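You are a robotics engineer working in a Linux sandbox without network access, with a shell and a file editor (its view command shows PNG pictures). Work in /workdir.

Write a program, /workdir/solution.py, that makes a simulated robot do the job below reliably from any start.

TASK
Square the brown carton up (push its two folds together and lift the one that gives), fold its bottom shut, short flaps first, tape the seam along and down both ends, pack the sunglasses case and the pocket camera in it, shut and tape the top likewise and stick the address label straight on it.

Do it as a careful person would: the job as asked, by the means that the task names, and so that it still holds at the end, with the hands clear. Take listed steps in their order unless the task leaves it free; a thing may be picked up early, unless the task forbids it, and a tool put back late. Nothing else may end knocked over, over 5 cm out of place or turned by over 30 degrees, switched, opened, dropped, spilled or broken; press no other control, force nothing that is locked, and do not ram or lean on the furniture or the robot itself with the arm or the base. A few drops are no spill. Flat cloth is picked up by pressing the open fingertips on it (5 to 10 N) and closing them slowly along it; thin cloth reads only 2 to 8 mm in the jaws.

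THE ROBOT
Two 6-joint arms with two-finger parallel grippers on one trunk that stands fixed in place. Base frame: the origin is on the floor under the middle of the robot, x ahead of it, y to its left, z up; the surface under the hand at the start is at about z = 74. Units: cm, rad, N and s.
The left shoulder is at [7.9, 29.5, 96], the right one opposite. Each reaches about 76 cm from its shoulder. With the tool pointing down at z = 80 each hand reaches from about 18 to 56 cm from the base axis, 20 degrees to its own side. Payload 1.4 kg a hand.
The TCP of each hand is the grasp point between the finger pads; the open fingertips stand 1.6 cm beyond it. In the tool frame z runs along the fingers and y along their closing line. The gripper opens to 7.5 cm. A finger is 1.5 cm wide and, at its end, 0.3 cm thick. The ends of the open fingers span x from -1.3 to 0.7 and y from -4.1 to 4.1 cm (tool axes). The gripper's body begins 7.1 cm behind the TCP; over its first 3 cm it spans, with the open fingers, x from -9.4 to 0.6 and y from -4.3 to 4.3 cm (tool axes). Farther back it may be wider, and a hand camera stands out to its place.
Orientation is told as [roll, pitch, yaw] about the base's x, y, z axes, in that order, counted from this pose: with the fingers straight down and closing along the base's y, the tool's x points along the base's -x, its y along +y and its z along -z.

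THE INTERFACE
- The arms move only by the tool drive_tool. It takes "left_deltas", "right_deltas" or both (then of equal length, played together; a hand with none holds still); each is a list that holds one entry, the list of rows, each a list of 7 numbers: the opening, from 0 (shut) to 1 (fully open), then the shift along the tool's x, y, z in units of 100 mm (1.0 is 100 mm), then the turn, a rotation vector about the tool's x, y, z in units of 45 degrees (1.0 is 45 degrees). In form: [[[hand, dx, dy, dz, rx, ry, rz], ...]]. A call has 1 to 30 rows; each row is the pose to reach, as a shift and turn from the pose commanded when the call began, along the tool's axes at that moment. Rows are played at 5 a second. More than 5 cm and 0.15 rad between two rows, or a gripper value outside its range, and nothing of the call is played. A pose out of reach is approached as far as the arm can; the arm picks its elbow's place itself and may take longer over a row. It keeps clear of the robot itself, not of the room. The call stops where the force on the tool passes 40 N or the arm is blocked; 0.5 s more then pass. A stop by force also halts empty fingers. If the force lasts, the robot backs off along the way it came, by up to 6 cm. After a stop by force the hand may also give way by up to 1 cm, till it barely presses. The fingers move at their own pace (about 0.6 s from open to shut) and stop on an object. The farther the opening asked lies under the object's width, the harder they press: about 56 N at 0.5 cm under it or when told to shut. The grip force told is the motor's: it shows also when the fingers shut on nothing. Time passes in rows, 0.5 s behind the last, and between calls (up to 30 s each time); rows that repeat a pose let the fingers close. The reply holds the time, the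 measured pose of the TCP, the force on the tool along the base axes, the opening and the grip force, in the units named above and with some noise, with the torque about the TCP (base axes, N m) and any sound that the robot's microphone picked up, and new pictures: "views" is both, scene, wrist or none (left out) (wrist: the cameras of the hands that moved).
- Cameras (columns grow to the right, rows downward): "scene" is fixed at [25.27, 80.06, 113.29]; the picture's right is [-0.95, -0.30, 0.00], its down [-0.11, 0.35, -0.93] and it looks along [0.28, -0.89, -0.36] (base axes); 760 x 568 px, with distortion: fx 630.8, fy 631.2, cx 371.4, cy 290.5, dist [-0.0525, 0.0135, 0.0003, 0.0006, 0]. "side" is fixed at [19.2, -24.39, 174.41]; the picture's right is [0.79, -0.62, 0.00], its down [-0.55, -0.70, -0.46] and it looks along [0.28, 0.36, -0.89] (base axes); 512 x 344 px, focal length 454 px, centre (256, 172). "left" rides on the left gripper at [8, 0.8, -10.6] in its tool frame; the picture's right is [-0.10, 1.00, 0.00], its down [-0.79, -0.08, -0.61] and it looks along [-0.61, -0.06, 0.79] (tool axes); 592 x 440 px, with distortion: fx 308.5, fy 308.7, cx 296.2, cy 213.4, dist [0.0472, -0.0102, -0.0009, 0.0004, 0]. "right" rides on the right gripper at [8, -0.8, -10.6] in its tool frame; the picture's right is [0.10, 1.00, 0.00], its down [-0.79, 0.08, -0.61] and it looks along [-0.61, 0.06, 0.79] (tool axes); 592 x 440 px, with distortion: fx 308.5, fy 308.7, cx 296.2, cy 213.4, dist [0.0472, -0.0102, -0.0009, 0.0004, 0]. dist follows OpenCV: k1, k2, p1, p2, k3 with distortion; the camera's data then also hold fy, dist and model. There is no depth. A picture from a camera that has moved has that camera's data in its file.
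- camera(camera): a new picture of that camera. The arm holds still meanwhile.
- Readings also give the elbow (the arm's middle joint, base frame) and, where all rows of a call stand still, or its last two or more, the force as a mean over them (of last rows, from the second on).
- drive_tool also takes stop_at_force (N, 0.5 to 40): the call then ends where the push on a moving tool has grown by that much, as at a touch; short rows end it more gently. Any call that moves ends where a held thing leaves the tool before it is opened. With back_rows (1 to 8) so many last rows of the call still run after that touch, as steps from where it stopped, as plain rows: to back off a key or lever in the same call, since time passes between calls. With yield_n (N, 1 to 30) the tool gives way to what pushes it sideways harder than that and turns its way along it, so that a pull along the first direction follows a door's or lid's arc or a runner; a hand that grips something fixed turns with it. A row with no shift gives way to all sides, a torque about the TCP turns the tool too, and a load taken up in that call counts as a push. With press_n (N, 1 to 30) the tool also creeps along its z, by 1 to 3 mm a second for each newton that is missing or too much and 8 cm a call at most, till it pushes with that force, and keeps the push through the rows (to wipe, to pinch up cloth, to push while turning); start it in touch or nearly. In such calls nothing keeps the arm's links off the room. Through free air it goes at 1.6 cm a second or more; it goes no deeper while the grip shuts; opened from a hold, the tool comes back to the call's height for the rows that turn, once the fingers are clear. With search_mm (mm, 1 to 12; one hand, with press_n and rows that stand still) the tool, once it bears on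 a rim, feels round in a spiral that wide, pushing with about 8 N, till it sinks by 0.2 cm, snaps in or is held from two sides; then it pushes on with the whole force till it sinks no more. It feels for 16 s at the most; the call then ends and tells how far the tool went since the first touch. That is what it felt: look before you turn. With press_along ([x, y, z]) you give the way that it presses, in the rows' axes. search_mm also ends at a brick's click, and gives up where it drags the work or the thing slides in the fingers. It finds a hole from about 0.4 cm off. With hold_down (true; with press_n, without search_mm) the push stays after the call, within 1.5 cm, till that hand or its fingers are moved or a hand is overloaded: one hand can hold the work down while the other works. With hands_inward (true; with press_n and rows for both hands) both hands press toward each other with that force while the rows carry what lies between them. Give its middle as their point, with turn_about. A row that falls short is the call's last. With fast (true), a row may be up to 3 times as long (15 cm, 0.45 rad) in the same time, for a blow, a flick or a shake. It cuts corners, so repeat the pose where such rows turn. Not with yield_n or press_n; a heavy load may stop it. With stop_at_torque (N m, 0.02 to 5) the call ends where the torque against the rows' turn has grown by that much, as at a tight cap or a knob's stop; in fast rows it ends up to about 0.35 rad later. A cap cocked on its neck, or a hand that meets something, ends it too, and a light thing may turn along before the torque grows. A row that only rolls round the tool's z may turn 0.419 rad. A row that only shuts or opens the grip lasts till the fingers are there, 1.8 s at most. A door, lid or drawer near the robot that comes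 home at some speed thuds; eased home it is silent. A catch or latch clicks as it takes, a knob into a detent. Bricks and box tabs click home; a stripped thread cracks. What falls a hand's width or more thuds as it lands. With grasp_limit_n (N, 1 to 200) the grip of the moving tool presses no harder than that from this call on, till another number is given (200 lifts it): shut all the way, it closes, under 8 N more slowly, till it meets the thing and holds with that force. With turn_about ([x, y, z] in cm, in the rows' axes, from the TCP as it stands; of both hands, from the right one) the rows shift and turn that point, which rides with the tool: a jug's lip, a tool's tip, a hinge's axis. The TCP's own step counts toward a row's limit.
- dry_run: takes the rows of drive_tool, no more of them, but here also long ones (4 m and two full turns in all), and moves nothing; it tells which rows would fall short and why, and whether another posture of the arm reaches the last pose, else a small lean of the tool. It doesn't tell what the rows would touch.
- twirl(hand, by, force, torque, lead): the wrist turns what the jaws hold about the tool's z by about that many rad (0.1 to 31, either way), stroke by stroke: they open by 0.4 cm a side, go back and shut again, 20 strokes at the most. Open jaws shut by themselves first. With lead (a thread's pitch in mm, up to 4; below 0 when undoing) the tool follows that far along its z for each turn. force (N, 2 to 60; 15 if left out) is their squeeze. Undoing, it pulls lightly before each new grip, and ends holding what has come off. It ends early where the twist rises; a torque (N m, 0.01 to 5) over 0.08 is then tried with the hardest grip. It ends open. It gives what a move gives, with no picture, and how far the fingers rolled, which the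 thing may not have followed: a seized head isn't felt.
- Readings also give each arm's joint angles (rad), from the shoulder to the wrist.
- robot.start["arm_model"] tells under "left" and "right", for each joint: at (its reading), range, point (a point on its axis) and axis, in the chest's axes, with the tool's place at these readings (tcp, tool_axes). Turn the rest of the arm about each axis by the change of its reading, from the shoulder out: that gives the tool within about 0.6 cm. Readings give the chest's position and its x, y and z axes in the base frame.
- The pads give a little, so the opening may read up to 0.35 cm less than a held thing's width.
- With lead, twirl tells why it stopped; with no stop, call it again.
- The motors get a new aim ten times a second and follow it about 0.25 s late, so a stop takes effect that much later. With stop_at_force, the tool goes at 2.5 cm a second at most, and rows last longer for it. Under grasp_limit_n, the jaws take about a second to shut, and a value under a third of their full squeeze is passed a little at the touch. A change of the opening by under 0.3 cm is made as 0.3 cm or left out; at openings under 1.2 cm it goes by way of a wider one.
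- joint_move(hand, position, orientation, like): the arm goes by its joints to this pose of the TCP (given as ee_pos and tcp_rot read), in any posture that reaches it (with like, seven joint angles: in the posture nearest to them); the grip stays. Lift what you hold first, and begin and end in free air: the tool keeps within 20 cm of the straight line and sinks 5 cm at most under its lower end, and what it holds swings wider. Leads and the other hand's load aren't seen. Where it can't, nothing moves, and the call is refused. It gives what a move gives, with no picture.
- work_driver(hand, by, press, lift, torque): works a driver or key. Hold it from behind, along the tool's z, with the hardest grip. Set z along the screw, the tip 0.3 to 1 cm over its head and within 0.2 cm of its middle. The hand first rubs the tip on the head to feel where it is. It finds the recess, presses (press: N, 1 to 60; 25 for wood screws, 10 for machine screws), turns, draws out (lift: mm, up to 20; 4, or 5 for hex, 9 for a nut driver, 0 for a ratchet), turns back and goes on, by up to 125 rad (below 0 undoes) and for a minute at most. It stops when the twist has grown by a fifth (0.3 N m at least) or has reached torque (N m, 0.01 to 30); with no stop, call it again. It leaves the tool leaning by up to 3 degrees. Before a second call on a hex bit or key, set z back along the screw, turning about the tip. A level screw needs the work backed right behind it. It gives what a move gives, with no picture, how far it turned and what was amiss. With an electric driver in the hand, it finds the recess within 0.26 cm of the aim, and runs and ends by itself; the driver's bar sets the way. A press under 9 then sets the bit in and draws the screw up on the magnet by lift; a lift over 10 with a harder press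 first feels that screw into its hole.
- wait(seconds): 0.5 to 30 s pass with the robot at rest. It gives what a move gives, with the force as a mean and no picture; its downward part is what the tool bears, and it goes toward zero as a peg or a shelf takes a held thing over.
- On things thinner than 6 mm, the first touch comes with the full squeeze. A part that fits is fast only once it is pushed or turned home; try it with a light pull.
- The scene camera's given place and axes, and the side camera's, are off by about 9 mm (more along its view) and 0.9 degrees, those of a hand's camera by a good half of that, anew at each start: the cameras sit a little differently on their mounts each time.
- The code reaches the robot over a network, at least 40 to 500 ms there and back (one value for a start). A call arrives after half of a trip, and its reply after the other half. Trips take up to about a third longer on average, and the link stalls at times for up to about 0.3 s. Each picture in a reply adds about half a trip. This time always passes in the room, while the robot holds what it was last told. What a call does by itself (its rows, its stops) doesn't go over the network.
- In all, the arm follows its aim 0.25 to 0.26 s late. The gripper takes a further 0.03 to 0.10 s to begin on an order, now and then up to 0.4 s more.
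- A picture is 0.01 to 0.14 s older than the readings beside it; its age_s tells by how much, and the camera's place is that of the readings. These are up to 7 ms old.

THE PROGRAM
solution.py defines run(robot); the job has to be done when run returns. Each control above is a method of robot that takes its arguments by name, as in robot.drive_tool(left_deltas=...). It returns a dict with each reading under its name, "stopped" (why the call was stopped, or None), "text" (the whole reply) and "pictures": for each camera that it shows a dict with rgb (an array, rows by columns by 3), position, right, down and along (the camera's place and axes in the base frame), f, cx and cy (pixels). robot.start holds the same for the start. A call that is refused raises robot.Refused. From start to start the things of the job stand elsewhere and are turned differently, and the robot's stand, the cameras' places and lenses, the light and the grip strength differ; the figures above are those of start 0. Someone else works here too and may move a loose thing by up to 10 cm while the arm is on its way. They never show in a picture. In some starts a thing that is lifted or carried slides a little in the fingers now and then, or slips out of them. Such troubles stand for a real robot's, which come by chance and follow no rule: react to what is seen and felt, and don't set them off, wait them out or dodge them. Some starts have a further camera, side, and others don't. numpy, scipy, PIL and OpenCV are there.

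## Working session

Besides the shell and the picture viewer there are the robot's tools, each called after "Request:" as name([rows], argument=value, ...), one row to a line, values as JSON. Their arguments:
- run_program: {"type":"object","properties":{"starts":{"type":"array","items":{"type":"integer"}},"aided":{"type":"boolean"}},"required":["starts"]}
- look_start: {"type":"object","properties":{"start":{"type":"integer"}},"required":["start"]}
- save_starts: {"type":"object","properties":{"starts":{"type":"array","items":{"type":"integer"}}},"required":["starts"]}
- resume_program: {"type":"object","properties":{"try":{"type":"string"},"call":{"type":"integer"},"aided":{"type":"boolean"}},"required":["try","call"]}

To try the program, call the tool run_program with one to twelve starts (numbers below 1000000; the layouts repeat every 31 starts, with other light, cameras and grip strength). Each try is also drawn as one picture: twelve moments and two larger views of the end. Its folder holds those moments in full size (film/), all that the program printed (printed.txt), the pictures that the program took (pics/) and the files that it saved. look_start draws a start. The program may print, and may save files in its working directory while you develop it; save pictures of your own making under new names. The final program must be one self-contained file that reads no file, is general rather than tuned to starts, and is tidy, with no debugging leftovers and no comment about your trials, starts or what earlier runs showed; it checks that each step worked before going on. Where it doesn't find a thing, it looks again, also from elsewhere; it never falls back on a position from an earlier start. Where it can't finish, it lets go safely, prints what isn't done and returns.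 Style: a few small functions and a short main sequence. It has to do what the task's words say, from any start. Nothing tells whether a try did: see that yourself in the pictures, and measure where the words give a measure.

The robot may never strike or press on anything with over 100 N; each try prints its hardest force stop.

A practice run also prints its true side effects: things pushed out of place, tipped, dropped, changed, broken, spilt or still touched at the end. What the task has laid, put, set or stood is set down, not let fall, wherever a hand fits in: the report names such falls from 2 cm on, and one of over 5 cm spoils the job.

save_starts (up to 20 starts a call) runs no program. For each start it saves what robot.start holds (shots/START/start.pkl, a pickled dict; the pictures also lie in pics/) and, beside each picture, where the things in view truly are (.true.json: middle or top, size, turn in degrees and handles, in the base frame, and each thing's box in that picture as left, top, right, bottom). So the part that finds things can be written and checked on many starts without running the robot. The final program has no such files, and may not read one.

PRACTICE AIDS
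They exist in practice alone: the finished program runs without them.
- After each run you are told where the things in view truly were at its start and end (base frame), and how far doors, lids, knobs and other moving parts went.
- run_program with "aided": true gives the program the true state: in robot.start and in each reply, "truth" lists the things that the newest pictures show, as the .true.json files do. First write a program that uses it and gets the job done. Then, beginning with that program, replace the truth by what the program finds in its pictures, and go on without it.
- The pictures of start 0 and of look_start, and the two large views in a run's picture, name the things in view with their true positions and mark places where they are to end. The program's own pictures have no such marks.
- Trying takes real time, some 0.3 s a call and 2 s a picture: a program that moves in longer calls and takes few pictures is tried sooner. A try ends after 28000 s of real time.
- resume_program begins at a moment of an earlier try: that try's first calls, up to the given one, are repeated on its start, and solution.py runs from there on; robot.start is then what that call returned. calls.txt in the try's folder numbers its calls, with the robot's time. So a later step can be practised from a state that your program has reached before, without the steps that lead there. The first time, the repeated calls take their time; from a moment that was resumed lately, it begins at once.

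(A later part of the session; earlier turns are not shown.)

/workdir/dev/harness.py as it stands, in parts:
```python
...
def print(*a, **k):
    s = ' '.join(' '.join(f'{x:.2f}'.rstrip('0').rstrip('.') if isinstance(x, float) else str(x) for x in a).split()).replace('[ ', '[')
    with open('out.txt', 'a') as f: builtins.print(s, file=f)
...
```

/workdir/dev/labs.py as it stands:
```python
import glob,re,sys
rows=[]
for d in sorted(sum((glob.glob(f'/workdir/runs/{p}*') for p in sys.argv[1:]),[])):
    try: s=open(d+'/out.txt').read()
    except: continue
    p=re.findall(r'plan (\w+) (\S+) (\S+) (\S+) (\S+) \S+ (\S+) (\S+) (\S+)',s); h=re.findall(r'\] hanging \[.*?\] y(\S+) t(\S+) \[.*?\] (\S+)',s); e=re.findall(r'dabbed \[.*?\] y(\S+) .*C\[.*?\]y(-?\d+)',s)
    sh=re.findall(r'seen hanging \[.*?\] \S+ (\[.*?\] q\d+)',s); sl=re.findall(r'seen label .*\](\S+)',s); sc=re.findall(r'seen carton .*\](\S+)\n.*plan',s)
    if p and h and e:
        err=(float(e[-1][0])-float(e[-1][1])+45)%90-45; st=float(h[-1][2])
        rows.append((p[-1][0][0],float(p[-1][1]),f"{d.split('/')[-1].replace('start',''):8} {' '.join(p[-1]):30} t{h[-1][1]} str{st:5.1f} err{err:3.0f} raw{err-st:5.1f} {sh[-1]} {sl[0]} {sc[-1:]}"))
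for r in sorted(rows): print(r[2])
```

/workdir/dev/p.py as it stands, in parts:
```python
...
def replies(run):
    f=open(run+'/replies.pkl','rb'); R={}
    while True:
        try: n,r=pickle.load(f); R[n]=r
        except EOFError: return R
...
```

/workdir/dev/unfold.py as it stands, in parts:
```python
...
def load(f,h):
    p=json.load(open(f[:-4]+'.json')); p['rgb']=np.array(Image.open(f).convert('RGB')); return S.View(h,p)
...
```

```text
truly, at the start (base frame, cm): brown carton middle [47.8, 28.0, 74.2], turned -85.0 degrees; sunglasses case middle [54.8, -18.7, 77.1], turned -104.0 degrees; brown carton inside top [43.3, 27.6, 81.3], turned -85.0 degrees; pocket camera middle [46.8, -16.7, 76.9], turned -104.0 degrees; address label middle [66.3, -21.5, 82.7], turned -104.0 degrees; brown carton front bottom flap middle [39.1, 27.3, 74.2], turned to 0.0 degrees (shut 90.0, open 0.0); brown carton left bottom flap middle [39.3, 30.3, 74.8], turned to 0.0 degrees (shut 90.0, open 0.0); brown carton back bottom flap middle [40.3, 13.3, 75.1], turned to 0.0 degrees (shut 90.0, open 0.0); brown carton right bottom flap middle [40.9, 10.3, 74.4], turned to -0.0 degrees (shut 90.0, open 0.0); brown carton left wall middle [47.5, 31.0, 74.8], turned to 2.0 degrees (shut 90.0, open 0.0); brown carton back wall middle [48.9, 14.0, 75.1], turned to 178.0 degrees (shut 90.0, open 0.0); brown carton right wall middle [49.1, 11.0, 74.4], turned to 2.0 degrees (shut 90.0, open 0.0); brown carton left top flap middle [55.7, 31.6, 74.8], turned to 0.0 degrees (shut 90.0, open 0.0); brown carton front top flap middle [56.4, 28.7, 74.2], turned to 0.0 degrees (shut 90.0, open 0.0); brown carton back top flap middle [57.5, 14.7, 75.1], turned to 0.0 degrees (shut 90.0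, open 0.0); brown carton right top flap middle [57.3, 11.7, 74.4], turned to -0.0 degrees (shut 90.0, open 0.0)
truly, at the end (base frame, cm): brown carton middle [45.6, -3.2, 79.2], turned -131.0 degrees; sunglasses case middle [37.7, 4.3, 76.6], turned -130.0 degrees; brown carton inside top [40.2, 1.5, 74.8], turned -131.0 degrees; pocket camera middle [42.7, -1.1, 76.4], turned 50.0 degrees; address label middle [41.8, -0.2, 84.5], turned -40.0 degrees; brown carton right top flap middle [35.8, -3.5, 83.9], turned to 90.0 degrees (shut 90.0, open 0.0); brown carton back top flap middle [37.4, 3.8, 84.3], turned to 90.2 degrees (shut 90.0, open 0.0); brown carton right wall middle [33.5, -6.2, 79.2], turned to 89.7 degrees (shut 90.0, open 0.0); brown carton back wall middle [34.7, 6.2, 79.2], turned to 90.3 degrees (shut 90.0, open 0.0); brown carton left top flap middle [44.5, 6.5, 83.9], turned to 90.0 degrees (shut 90.0, open 0.0); brown carton front top flap middle [42.9, -0.9, 84.3], turned to 90.3 degrees (shut 90.0, open 0.0); brown carton left wall middle [46.8, 9.2, 79.2], turned to 89.7 degrees (shut 90.0, open 0.0); brown carton back bottom flap middle [37.4, 3.8, 74.2], turned to 90.0 degrees (shut 90.0, open 0.0); brown carton left bottom flap middle [44.5, 6.5, 74.5], turned to 89.7 degrees (shut 90.0, open 0.0); brown carton front bottom flap middle [42.9, -0.9, 74.2], turned to 90.0 degrees (shut 90.0, open 0.0)
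truly, parts that move: brown carton front bottom flap turns from 90 (shut) to 0 (open) degrees: 0 at the start, 0 to 90.3 on the way, 90 at the end; brown carton left bottom flap turns from 90 (shut) to 0 (open) degrees: 0 at the start, 0 to 147.8 on the way, 89.7 at the end; brown carton back bottom flap turns from 90 (shut) to 0 (open) degrees: 0 at the start, -6.3 to 90.3 on the way, 90 at the end; brown carton right bottom flap turns from 90 (shut) to 0 (open) degrees: -0 at the start, -0.1 to 147.8 on the way, 89.7 at the end; brown carton left wall turns from 90 (shut) to 0 (open) degrees: 2 at the start, 2 to 135 on the way, 89.7 at the end; brown carton back wall turns from 90 (shut) to 0 (open) degrees: 178 at the start, 45 to 178 on the way, 90.3 at the end; brown carton right wall turns from 90 (shut) to 0 (open) degrees: 2 at the start, 2 to 135 on the way, 89.7 at the end; brown carton left top flap turns from 90 (shut) to 0 (open) degrees: 0 at the start, 0 to 138.2 on the way, 90 at the end

start 146: the program ran to its end; ended at 1860 s after 1101 calls; force stops 0; side effects: none; picture: runs/089_start146/film.png
truly, at the start (base frame, cm): brown carton middle [37.5, 17.0, 74.2], turned -109.0 degrees; sunglasses case middle [41.8, -22.9, 77.1], turned 114.0 degrees; brown carton inside top [33.3, 18.4, 81.3], turned -109.0 degrees; pocket camera middle [49.4, -19.5, 76.9], turned 114.0 degrees; address label middle [31.0, -27.6, 82.7], turned 114.0 degrees; brown carton back bottom flap middle [24.9, 6.5, 75.1], turned to 0.0 degrees (shut 90.0, open 0.0); brown carton back wall middle [33.0, 3.7, 75.1], turned to 178.0 degrees (shut 90.0, open 0.0); brown carton front bottom flap middle [29.3, 19.8, 74.2], turned to 0.0 degrees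 (shut 90.0, open 0.0); brown carton left bottom flap middle [30.6, 22.5, 74.8], turned to 0.0 degrees (shut 90.0, open 0.0); brown carton left wall middle [38.5, 19.9, 74.8], turned to 2.0 degrees (shut 90.0, open 0.0); brown carton right bottom flap middle [24.3, 3.5, 74.4], turned to -0.0 degrees (shut 90.0, open 0.0); brown carton right wall middle [32.1, 0.9, 74.4], turned to 2.0 degrees (shut 90.0, open 0.0); brown carton back top flap middle [41.2, 1.0, 75.1], turned to 0.0 degrees (shut 90.0, open 0.0); brown carton front top flap middle [45.7, 14.3, 74.2], turned to 0.0 degrees (shut 90.0, open 0.0); brown carton left top flap middle [46.3, 17.2, 74.8], turned to 0.0 degrees (shut 90.0, open 0.0); label feeder middle [28.6, -28.7, 78.9], turned 114.0 degrees
truly, at the end (base frame, cm): brown carton middle [43.6, -1.1, 79.2], turned -128.0 degrees; sunglasses case middle [35.2, 6.3, 76.6], turned 53.0 degrees; brown carton inside top [38.0, 3.4, 74.8], turned -128.0 degrees; pocket camera middle [41.6, 1.6, 76.4], turned 52.0 degrees; address label middle [40.9, -28.0, 75.2], turned -144.0 degrees; brown carton back top flap middle [35.1, 5.6, 84.3], turned to 90.2 degrees (shut 90.0, open 0.0); brown carton right top flap middle [33.9, -1.8, 83.9], turned to 90.0 degrees (shut 90.0, open 0.0); brown carton back wall middle [32.3, 7.8, 79.2], turned to 90.4 degrees (shut 90.0, open 0.0); brown carton left top flap middle [42.1, 8.5, 83.9], turned to 90.0 degrees (shut 90.0, open 0.0); brown carton right wall middle [31.6, -4.6, 79.2], turned to 89.6 degrees (shut 90.0, open 0.0); label feeder middle [28.6, -28.7, 78.9], turned 114.0 degrees; brown carton front top flap middle [40.8, 1.2, 84.3], turned to 90.3 degrees (shut 90.0, open 0.0); brown carton left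 wall middle [44.3, 11.4, 79.2], turned to 89.6 degrees (shut 90.0, open 0.0); brown carton back bottom flap middle [35.1, 5.6, 74.2], turned to 90.0 degrees (shut 90.0, open 0.0); lost property board middle [37.7, -24.7, 74.6], turned 114.0 degrees; brown carton left bottom flap middle [42.1, 8.5, 74.5], turned to 89.7 degrees (shut 90.0, open 0.0)
truly, parts that move: brown carton back bottom flap turns from 90 (shut) to 0 (open) degrees: 0 at the start, -25 to 90.4 on the way, 90 at the end; brown carton back wall turns from 90 (shut) to 0 (open) degrees: 178 at the start, 45 to 178 on the way, 90.4 at the end; brown carton front bottom flap turns from 90 (shut) to 0 (open) degrees: 0 at the start, -1.5 to 90.3 on the way, 90 at the end; brown carton left bottom flap turns from 90 (shut) to 0 (open) degrees: 0 at the start, 0 to 148.3 on the way, 89.7 at the end; brown carton left wall turns from 90 (shut) to 0 (open) degrees: 2 at the start, 2 to 135 on the way, 89.6 at the end; brown carton right bottom flap turns from 90 (shut) to 0 (open) degrees: -0 at the start, -0.1 to 147.6 on the way, 89.7 at the end; brown carton right wall turns from 90 (shut) to 0 (open) degrees: 2 at the start, 2 to 135 on the way, 89.6 at the end; brown carton back top flap turns from 90 (shut) to 0 (open) degrees: 0 at the start, -1.7 to 90.3 on the way, 90.2 at the end

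start 147: the program ran to its end; ended at 1218 s after 625 calls; force stops 0; side effects: none; picture: runs/089_start147/film.png
truly, at the start (base frame, cm): brown carton middle [51.2, 27.0, 74.2], turned -80.0 degrees; sunglasses case middle [56.6, -16.9, 77.1], turned 104.0 degrees; brown carton inside top [46.8, 26.2, 81.3], turned -80.0 degrees; pocket camera middle [64.6, -14.9, 76.9], turned 104.0 degrees; address label middle [45.2, -19.8, 82.7], turned 104.0 degrees; brown carton left bottom flap middle [42.5, 28.5, 74.8], turned to 0.0 degrees (shut 90.0, open 0.0); brown carton front bottom flap middle [42.7, 25.5, 74.2], turned to 0.0 degrees (shut 90.0, open 0.0); brown carton back bottom flap middle [45.3, 11.7, 75.1], turned to 0.0 degrees (shut 90.0, open 0.0); brown carton right bottom flap middle [46.2, 8.8, 74.4], turned to -0.0 degrees (shut 90.0, open 0.0); brown carton left wall middle [50.7, 30.0, 74.8], turned to 2.0 degrees (shut 90.0, open 0.0); brown carton back wall middle [53.7, 13.3, 75.1], turned to 178.0 degrees (shut 90.0, open 0.0); label feeder middle [42.6, -20.5, 78.9], turned 104.0 degrees; brown carton right wall middle [54.3, 10.3, 74.4], turned to 2.0 degrees (shut 90.0, open 0.0); brown carton left top flap middle [58.8, 31.5, 74.8], turned to 0.0 degrees (shut 90.0, open 0.0); brown carton front top flap middle [59.7, 28.6, 74.2], turned to 0.0 degrees (shut 90.0, open 0.0); brown carton back top flap middle [62.2, 14.8, 75.1], turned to 0.0 degrees (shut 90.0, open 0.0)
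truly, at the end (base frame, cm): brown carton middle [41.6, 8.1, 79.2], turned -55.0 degrees; sunglasses case middle [56.6, -16.9, 77.1], turned 104.0 degrees; brown carton inside top [35.7, 4.0, 74.8], turned -55.0 degrees; pocket camera middle [64.6, -14.9, 76.9], turned 104.0 degrees; address label middle [45.1, -19.8, 82.7], turned 104.0 degrees; brown carton left top flap middle [30.1, 12.1, 87.5], turned to 1.2 degrees (shut 90.0, open 0.0); brown carton back top flap middle [30.1, -0.5, 87.9], turned to 0.2 degrees (shut 90.0, open 0.0); brown carton front top flap middle [41.6, 8.0, 87.9], turned to 0.7 degrees (shut 90.0, open 0.0); brown carton left wall middle [30.1, 12.2, 79.2], turned to 87.8 degrees (shut 90.0, open 0.0); brown carton right top flap middle [41.7, -4.6, 87.5], turned to -0.0 degrees (shut 90.0, open 0.0); brown carton back wall middle [30.1, -0.5, 79.2], turned to 92.2 degrees (shut 90.0, open 0.0); brown carton left bottom flap middle [32.2, 9.3, 74.6], turned to 89.9 degrees (shut 90.0, open 0.0); label feeder middle [42.6, -20.5, 78.9], turned 104.0 degrees; brown carton right wall middle [41.7, -4.6, 79.2], turned to 87.8 degrees (shut 90.0, open 0.0); brown carton back bottom flap middle [33.1, 1.5, 74.2], turned to 90.2 degrees (shut 90.0, open 0.0); brown carton front bottom flap middle [38.7, 6.0, 74.2], turned to 90.2 degrees (shut 90.0, open 0.0)
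truly, parts that move: brown carton left bottom flap turns from 90 (shut) to 0 (open) degrees: 0 at the start, 0 to 147.1 on the way, 89.9 at the end; brown carton front bottom flap turns from 90 (shut) to 0 (open) degrees: 0 at the start, 0 to 90.3 on the way, 90.2 at the end; brown carton back bottom flap turns from 90 (shut) to 0 (open) degrees: 0 at the start, -6 to 90.3 on the way, 90.2 at the end; brown carton right bottom flap turns from 90 (shut) to 0 (open) degrees: -0 at the start, -0 to 148.6 on the way, 89.9 at the end; brown carton left wall turns from 90 (shut) to 0 (open) degrees: 2 at the start, 2 to 135 on the way, 87.8 at the end; brown carton back wall turns from 90 (shut) to 0 (open) degrees: 178 at the start, 45 to 178 on the way, 92.2 at the end; brown carton right wall turns from 90 (shut) to 0 (open) degrees: 2 at the start, 2 to 135 on the way, 87.8 at the end; brown carton left top flap turns from 90 (shut) to 0 (open) degrees: 0 at the start, 0 to 1.7 on the way, 1.2 at the end
```

```bash
cd /workdir; dev/o 150 089 "^[a-z_]+: " ; python3 dev/labs.py 089; dev/o 190 089_start147 . | awk '/== stand_up/{n++} n>=2' | sed 's/ C\[.*//' | head -40; dev/o 190 089_start146 . | awk '/== return_gun/,0' | sed 's/ C\[.*//' | head -30
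```

```text
# 089_start136
# 089_start137
# 089_start138
# 089_start139
pack_camera: the camera is not in the jaws
# 089_start140
# 089_start141
# 089_start142
# 089_start143
# 089_start144
# 089_start145
# 089_start146
place_label: the label is not in the jaws
place_label: the label is not in the jaws
place_label: the label is not in the jaws
place_label: the label is not in the jaws
place_label: the label is not in the jaws
place_label: the label is not in the jaws
# 089_start147
pack_case: the fingers did not get round the case
pack_case: the fingers did not get round the case
pack_case: the fingers did not get round the case
pack_case: the fingers did not get round the case
pack_case: the fingers did not get round the case
pack_case: the fingers did not get round the case
089_142  right -22.5 -90 15 0 25 0 2    t39 str -0.8 err  1 raw  1.8 [0. 0. 0. -1. 1. 0. 13.] q70 -1 ['1']
089_144  right -15 90 15 0 25 0 -2      t39 str  0.2 err  0 raw -0.2 [-1. 0. 0. -1. 1. -0. 12.] q71 0 ['0']
089_140  right -7.5 -90 15 0 25 0 2     t39 str -0.9 err  1 raw  1.9 [-0. 0. 0. -3. 1. 0. 16.] q66 -1 ['1']
089_136  right 0 90 15 0 25 0 2         t39 str  0.7 err  2 raw  1.3 [-0. -0. -0. -1. 1. -1. 17.] q70 -0 ['1']
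089_137  right 0 -90 15 0 25 0 2        t39 str -0.3 err  0 raw  0.3 [0. 1. 1. -2. 2. -0. 14.] q93 -1 ['-1']
089_138  right 0 -90 15 0 25 0 2        t39 str  1.5 err  0 raw -1.5 [-1. 0. -0. -0. 1. -1. 15.] q64 0 ['-1']
089_139  right 0 90 15 0 25 0 2         t39 str  0.4 err  1 raw  0.6 [0. 0. 0. -1. 0. -1. 12.] q62 0 ['1']
089_141  right 0 -90 15 0 25 0 2        t39 str  0.9 err  2 raw  1.1 [0. 0. 0. -2. 2. -1. 12.] q91 0 ['1']
089_143  right 0 90 15 8 25 0 2         t37 str  1.2 err -1 raw -2.2 [0. 0. 0. 0. -1. -1. 14.] q64 1 ['-1']
089_145  right 0 -90 15 0 25 0 2        t39 str  1.6 err  1 raw -0.6 [-0. 0. 0. 0. 2. -1. 15.] q84 0 ['0']
[486] == stand_up
[486] spot [-2. 2. 0.] 35 1.67
[499] seen carton [36.6 3.7] 36 [-1. 5. 4. 3. 8.] q82 err[0.1 -0.1]1
[499] == drag_to
[502] seen case [57.1 -17.3] -166 q98 err[-0.2 -0.4]0
[503] grip case 0.67 [-0. -3.1 -0.8] [-0.1 0.1 -1. ]
[506] seen case [57.1 -17.2] -166 q88 err[-0.2 -0.3]0
[509] round [56.6, -16.9, 77.1]y104t0 R[56.6 -14.1 78.1]e[-0.3 -0.1 -0.5]
[510] round [56.6, -16.9, 77.1]y104t0 R[57.3 -13.9 77.4]e[-1. -0.3 -1.1]
pack_case: the fingers did not get round the case
[510] TROUBLE R[57.3 -13.9 77.4]e[-1. -0.3 -1.1]
[520] seen carton [36.6 3.7] 35 [-1. 5. 4. 3. 9.] q86 err[0. -0.2]1
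[523] seen case [57.1 -17.3] -166 q97 err[-0.1 -0.4]0
[524] grip case 0.73 [-0. -3.1 -0.8] [-0.1 0.1 -1. ]
[527] seen case [57.1 -17.2] -166 q85 err[-0.1 -0.4]0
[531] round [56.6, -16.9, 77.1]y104t0 R[56.6 -14.2 78.2]e[-0.3 -0.1 -0.7]
[532] round [56.6, -16.9, 77.1]y104t0 R[57.2 -14. 77.4]e[-0.9 -0.2 -1.2]
pack_case: the fingers did not get round the case
[532] TROUBLE R[57.2 -14. 77.4]e[-0.9 -0.2 -1.2]
[542] seen carton [36.6 3.8] 35 [-1. 5. 4. 3. 9.] q83 err[0.1 -0.1]1
[545] seen case [57.1 -17.3] -166 q95 err[-0.1 -0.4]0
[546] grip case 0.71 [-0. -3.1 -0.8] [-0.1 0.1 -1. ]
[549] seen case [57.1 -17.2] -166 q90 err[-0.2 -0.4]0
[552] round [56.6, -16.9, 77.1]y104t0 R[56.6 -14.2 78.1]e[-0.3 -0.1 -0.6]
[553] round [56.6, -16.9, 77.1]y104t0 R[57.2 -14. 77.3]e[-0.9 -0.2 -1.1]
pack_case: the fingers did not get round the case
[553] TROUBLE R[57.2 -14. 77.3]e[-0.9 -0.2 -1.1]
[563] seen carton [36.5 3.8] 35 [-1. 5. 3. 2. 8.] q80 err[-0. -0.1]1
[566] seen case [57.1 -17.3] -166 q95 err[-0.2 -0.4]0
[567] grip case 0.66 [-0. -3.1 -0.8] [-0.1 0.1 -1. ]
[570] seen case [57.1 -17.2] -166 q92 err[-0.2 -0.3]0
[574] round [56.6, -16.9, 77.1]y104t0 R[56.6 -14.1 78.1]e[-0.3 -0.1 -0.5]
[575] round [56.6, -16.9, 77.1]y104t0 R[57.2 -13.9 77.4]e[-0.9 -0.3 -1.1]
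pack_case: the fingers did not get round the case
[575] TROUBLE R[57.2 -13.9 77.4]e[-0.9 -0.3 -1.1]
[585] seen carton [36.5 3.8] 35 [-0. 5. 3. 3. 8.] q74 err[-0. -0.]1
[588] seen case [57.1 -17.3] -165 q100 err[-0.2 -0.5]1
[589] grip case 0.63 [-0. -3.1 -0.8] [-0.1 0.1 -1. ]
[592] seen case [57. -17.2] -166 q87 err[-0.2 -0.3]0
[596] round [56.6, -16.9, 77.1]y104t0 R[56.5 -14.2 78.3]e[-0.2 0. -0.7]
[886] == return_gun
[889] seen carton [38.2 0.1] -39 [1. 97. 89. 104. 92.] q63 err[0.3 0.1]2
[889] way [0. 4. 0.] -38.66 1.43
[892] held 0.58 L[44.8 8.8 79.2]e[-0.2 -0.7 0.4] R[31.3 -8.4 79.4]e[0.4 0.3 0.2]
[893] held 0.61 L[44.8 8.9 79.2]e[0.2 -0.3 0.4] R[31.3 -8.4 79.4]e[0. -0.1 0.2]
[894] carried L[44.7 9.2 79.2]e[0.3 0.4 0.4] R[31.3 -7.9 79.3]e[0.1 0.4 0.3]
[895] carried L[44.4 10.3 79.1]e[0.6 0.3 0.4] R[31.2 -6.9 79.4]e[0.1 0.4 0.2]
[896] carried L[44.4 11.4 79.1]e[0.6 0.3 0.4] R[31.2 -5.8 79.4]e[0.1 0.3 0.1]
[897] carried L[44.3 12.4 79.1]e[0.7 0.2 0.4] R[31.2 -4.9 79.5]e[0.2 0.4 0.1]
[903] seen carton [38. 3.3] -37 [2. 97. 88. 104. 92.] q57 err[0.3 0.1]2
[906] seen carton [37.9 3.4] -37 [-4. 95. 89. 109. 103.] q68 err[0.3 0.2]2
[907] == make_way_for_label
[910] seen label [30.8 -28. ] -156 q80 err[0.1 -0.2]0
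[914] seen carton [37.9 3.3] -37 [2. 97. 89. 105. 91.] q60 err[0.3 0.1]2
[917] seen carton [37.9 3.5] -37 [-3. 94. 89. 108. 101.] q65 err[0.3 0.3]2
[918] plan left 52.5 90 15 16 1.34 25 0 -2
[923] at label [31.0, -27.6, 82.7] y114.0 t0 [82.6, 82.8] L[34.3 -24.4 82.5]e[0.2 -0.2 0. ]
[924] pinched [30.9, -27.8, 83.8] y114.0 t0 [82.7, 84.9] L[34.2 -24.5 84.7]e[0.3 -0.1 0.3]
[925] lifted [31.5, -27.3, 93.9] y124.0 t43 [89.6, 98.2] L[34.2 -24.7 98. ]e[0.3 0.1 1. ]
[931] seen hanging [36.9 5.5] -127 [-0. 0. -0. -4. 4. 0. 14.] q36 err[-0.8 2.3]-88
place_label: the label is not in the jaws
[931] TROUBLE L[37.6 9.7 94. ]e[0.1 -0.1 0.1]
[941] seen label [30.5 -28.2] -156 q45 err[3.8 -67.1]48
[944] seen label [30.5 -28.1] -156 q50 err[3. -66.8]44
[948] seen carton [38.2 3.2] -39 [3. 96. 83. 95. 90.] q56 err[0.6 -0. ]-0
[951] seen carton [38. 3.5] -37 [-2. 95. 89. 105. 95.] q52 err[0.4 0.3]1
[952] plan left 52.5 90 15 16 1.43 25 0 -2
[958] at label [38.4, -24.5, 80.6] y-144.0 t110 [75.2, 85.9] L[34.1 -24.6 82.4]e[0. -0.2 0.1]
[959] pinched [40.9, -28.0, 75.2] y-144.0 t180 [75.2, 75.2] L[34.1 -24.6 84. ]e[0.1 -0.1 1. ]
[960] lifted [40.9, -28.0, 75.2] y-144.0 t180 [75.2, 75.2] L[34.1 -24.6 98. ]e[0. -0.1 1. ]
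```

```bash
cd /workdir && dev/fo 089_start147 504 513; python3 - <<'E'
import pickle,glob
f=open(glob.glob('/workdir/runs/089_start147')[0]+'/replies.pkl','rb')
try:
    while True:
        k,r=pickle.load(f)
        if 507<=k<=511: print(k,r['right_joint angles'] if 'right_joint angles' in r else r.keys(), r['right_torque'], r['right_tcp_rot'], r.get('heard'))
except EOFError: pass
E
grep -E "\] (meet|calibrated)" runs/089_start147/out.txt | cut -c1-330; ls runs/089_start147/film; sed -n '510p;532p;553p;575p;597p' runs/089_start147/calls.txt; dev/o 170 086_start116 "grip case|\] round|gripped \[" | sed 's/ C\[.*//'; dev/sv 0.9 089_start147:506 089_start146:931 086_start115:$(grep "seen hanging" runs/086_start115/out.txt | sed -E 's/^\[([0-9]+).*/\1/') 089_start146:944
```

```text
504 L [26.09, 35.27, 107.94] [-0.6, -0.7, -0.1] R [54.94, -14.21, 99.21] [-4.3, -0.8, -0.9]
505 L [26.08, 35.28, 107.95] [0.9, 0.2, -0.1] R [55.6, -14.15, 85.85] [-4.7, -1.6, -0.6]
507 L [26.08, 35.28, 107.95] [0.0, -1.0, -0.1] R [55.83, -14.03, 81.49] [1.4, -0.2, -0.6]
508 L [26.08, 35.28, 107.95] [-0.1, -0.9, -0.5] R [55.69, -14.08, 81.11] [0.3, -0.3, 0.1]
509 L [26.08, 35.28, 107.95] [-0.1, -1.3, -0.9] R [56.03, -14.0, 79.51] [-0.4, 0.2, 1.5]
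510 L [26.08, 35.28, 107.95] [0.6, -0.2, -0.7] R [56.62, -13.79, 78.81] [1.8, 1.0, 1.6]
511 L [26.08, 35.26, 107.91] [0.8, 0.2, 0.5] R [56.62, -13.79, 78.81] [0.6, 0.8, 1.5]
512 L [26.08, 35.26, 107.91] [0.6, 0.4, 0.2] R [56.62, -13.79, 78.81] [1.5, -0.5, 2.2]
513 L [26.08, 35.26, 107.91] [-0.2, 0.2, 1.4] R [56.44, -13.8, 78.65] [-1.4, -0.7, 0.1]
507 [0.241, 1.021, 0.0, 0.96, 1.042, 1.618, 1.569] [-0.03, 0.02, 0.02] [0.119, -0.047, -1.333] None
508 [0.241, 1.021, 0.0, 0.976, 1.031, 1.618, 1.569] [0.0, 0.03, 0.02] [0.115, -0.047, -1.334] None
509 [0.241, 1.037, 0.0, 1.011, 0.963, 1.616, 1.571] [0.01, 0.07, 0.03] [0.131, -0.045, -1.335] None
510 [0.239, 1.044, 0.0, 1.033, 0.908, 1.613, 1.573] [-0.03, 0.12, 0.01] [0.161, -0.042, -1.338] None
511 [0.239, 1.044, 0.0, 1.033, 0.908, 1.613, 1.573] [-0.03, 0.11, -0.04] [0.161, -0.042, -1.338] None
[59] calibrated [68. 95. 59. 92. 96. 86. 89. 58. 84. 96. 99. 95. 99. 94. 92. 90. 97. 88.] [0.5 0.1 -0.1 -0.7 -0.6 -0.7 0.2 -0. -0.2 0.1 -0. -0.6 -0.5 0. -0. ] [-0.2 -0.1 0.3 -1.9 -0.2 1. -0.3 0. 0.1 0.2 0.2 -0.2 -0.6 0.3 0.2] L[27.5 35.6 106.8]e[-0.2 0.1 -0. ] R[38. 7.3 99.7]e[0.1 0.1 0.5] C[51.2,27.0,74.2]y-80t0 lw=2
[84] meet L[44.6 36.4 74. ]e[0.5 -0. 0.4] R[45.2 -1.9 74.3]e[0.7 0.6 0.1] C[44.7,24.8,74.2]y-89t0 lw=2
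[85] meet L[44.7 34.6 74. ]e[0.3 0.7 0.3] R[45. -1.4 74.4]e[0.8 1.2 0.1] C[44.7,24.0,74.2]y-89t0 lw=2
00_0s.png
01_34s.png
02_79s.png
03_121s.png
04_177s.png
05_259s.png
06_427s.png
07_598s.png
08_739s.png
09_866s.png
10_1064s.png
11_1218s.png
510 1008.1 s drive_tool
532 1047.4 s drive_tool
553 1085.4 s drive_tool
575 1125.2 s drive_tool
597 1164.7 s drive_tool
# 086_start116
[500] grip case 0.82 [-0. -3.1 -0.8] [-0.1 0.1 -1. ]
[505] round [56.6, -16.9, 77.1]y104t0 R[56.8 -14.1 77.8]e[-0.2 -0.2 -0.3]
[506] round [56.6, -16.9, 77.1]y104t0 R[57.4 -14.1 77.1]e[-0.8 -0.2 -0.8]
[507] gripped [56.8, -16.9, 77.1]y103t0 R[56.8 -14.3 76.4]e[-0.2 -0. -0.1]w5.5
[564] round [59.1, -15.7, 76.9]y105t0 R[59.3 -15.4 76.8]e[0.3 0.2 0.7]
[565] round [59.1, -15.7, 76.9]y105t0 R[59.8 -15.4 76.7]e[-0.2 0.1 -0.5]
[566] gripped [59.1, -15.7, 76.9]y105t0 R[59.6 -15.4 76.2]e[0.1 0.1 0.1]w5.75
```

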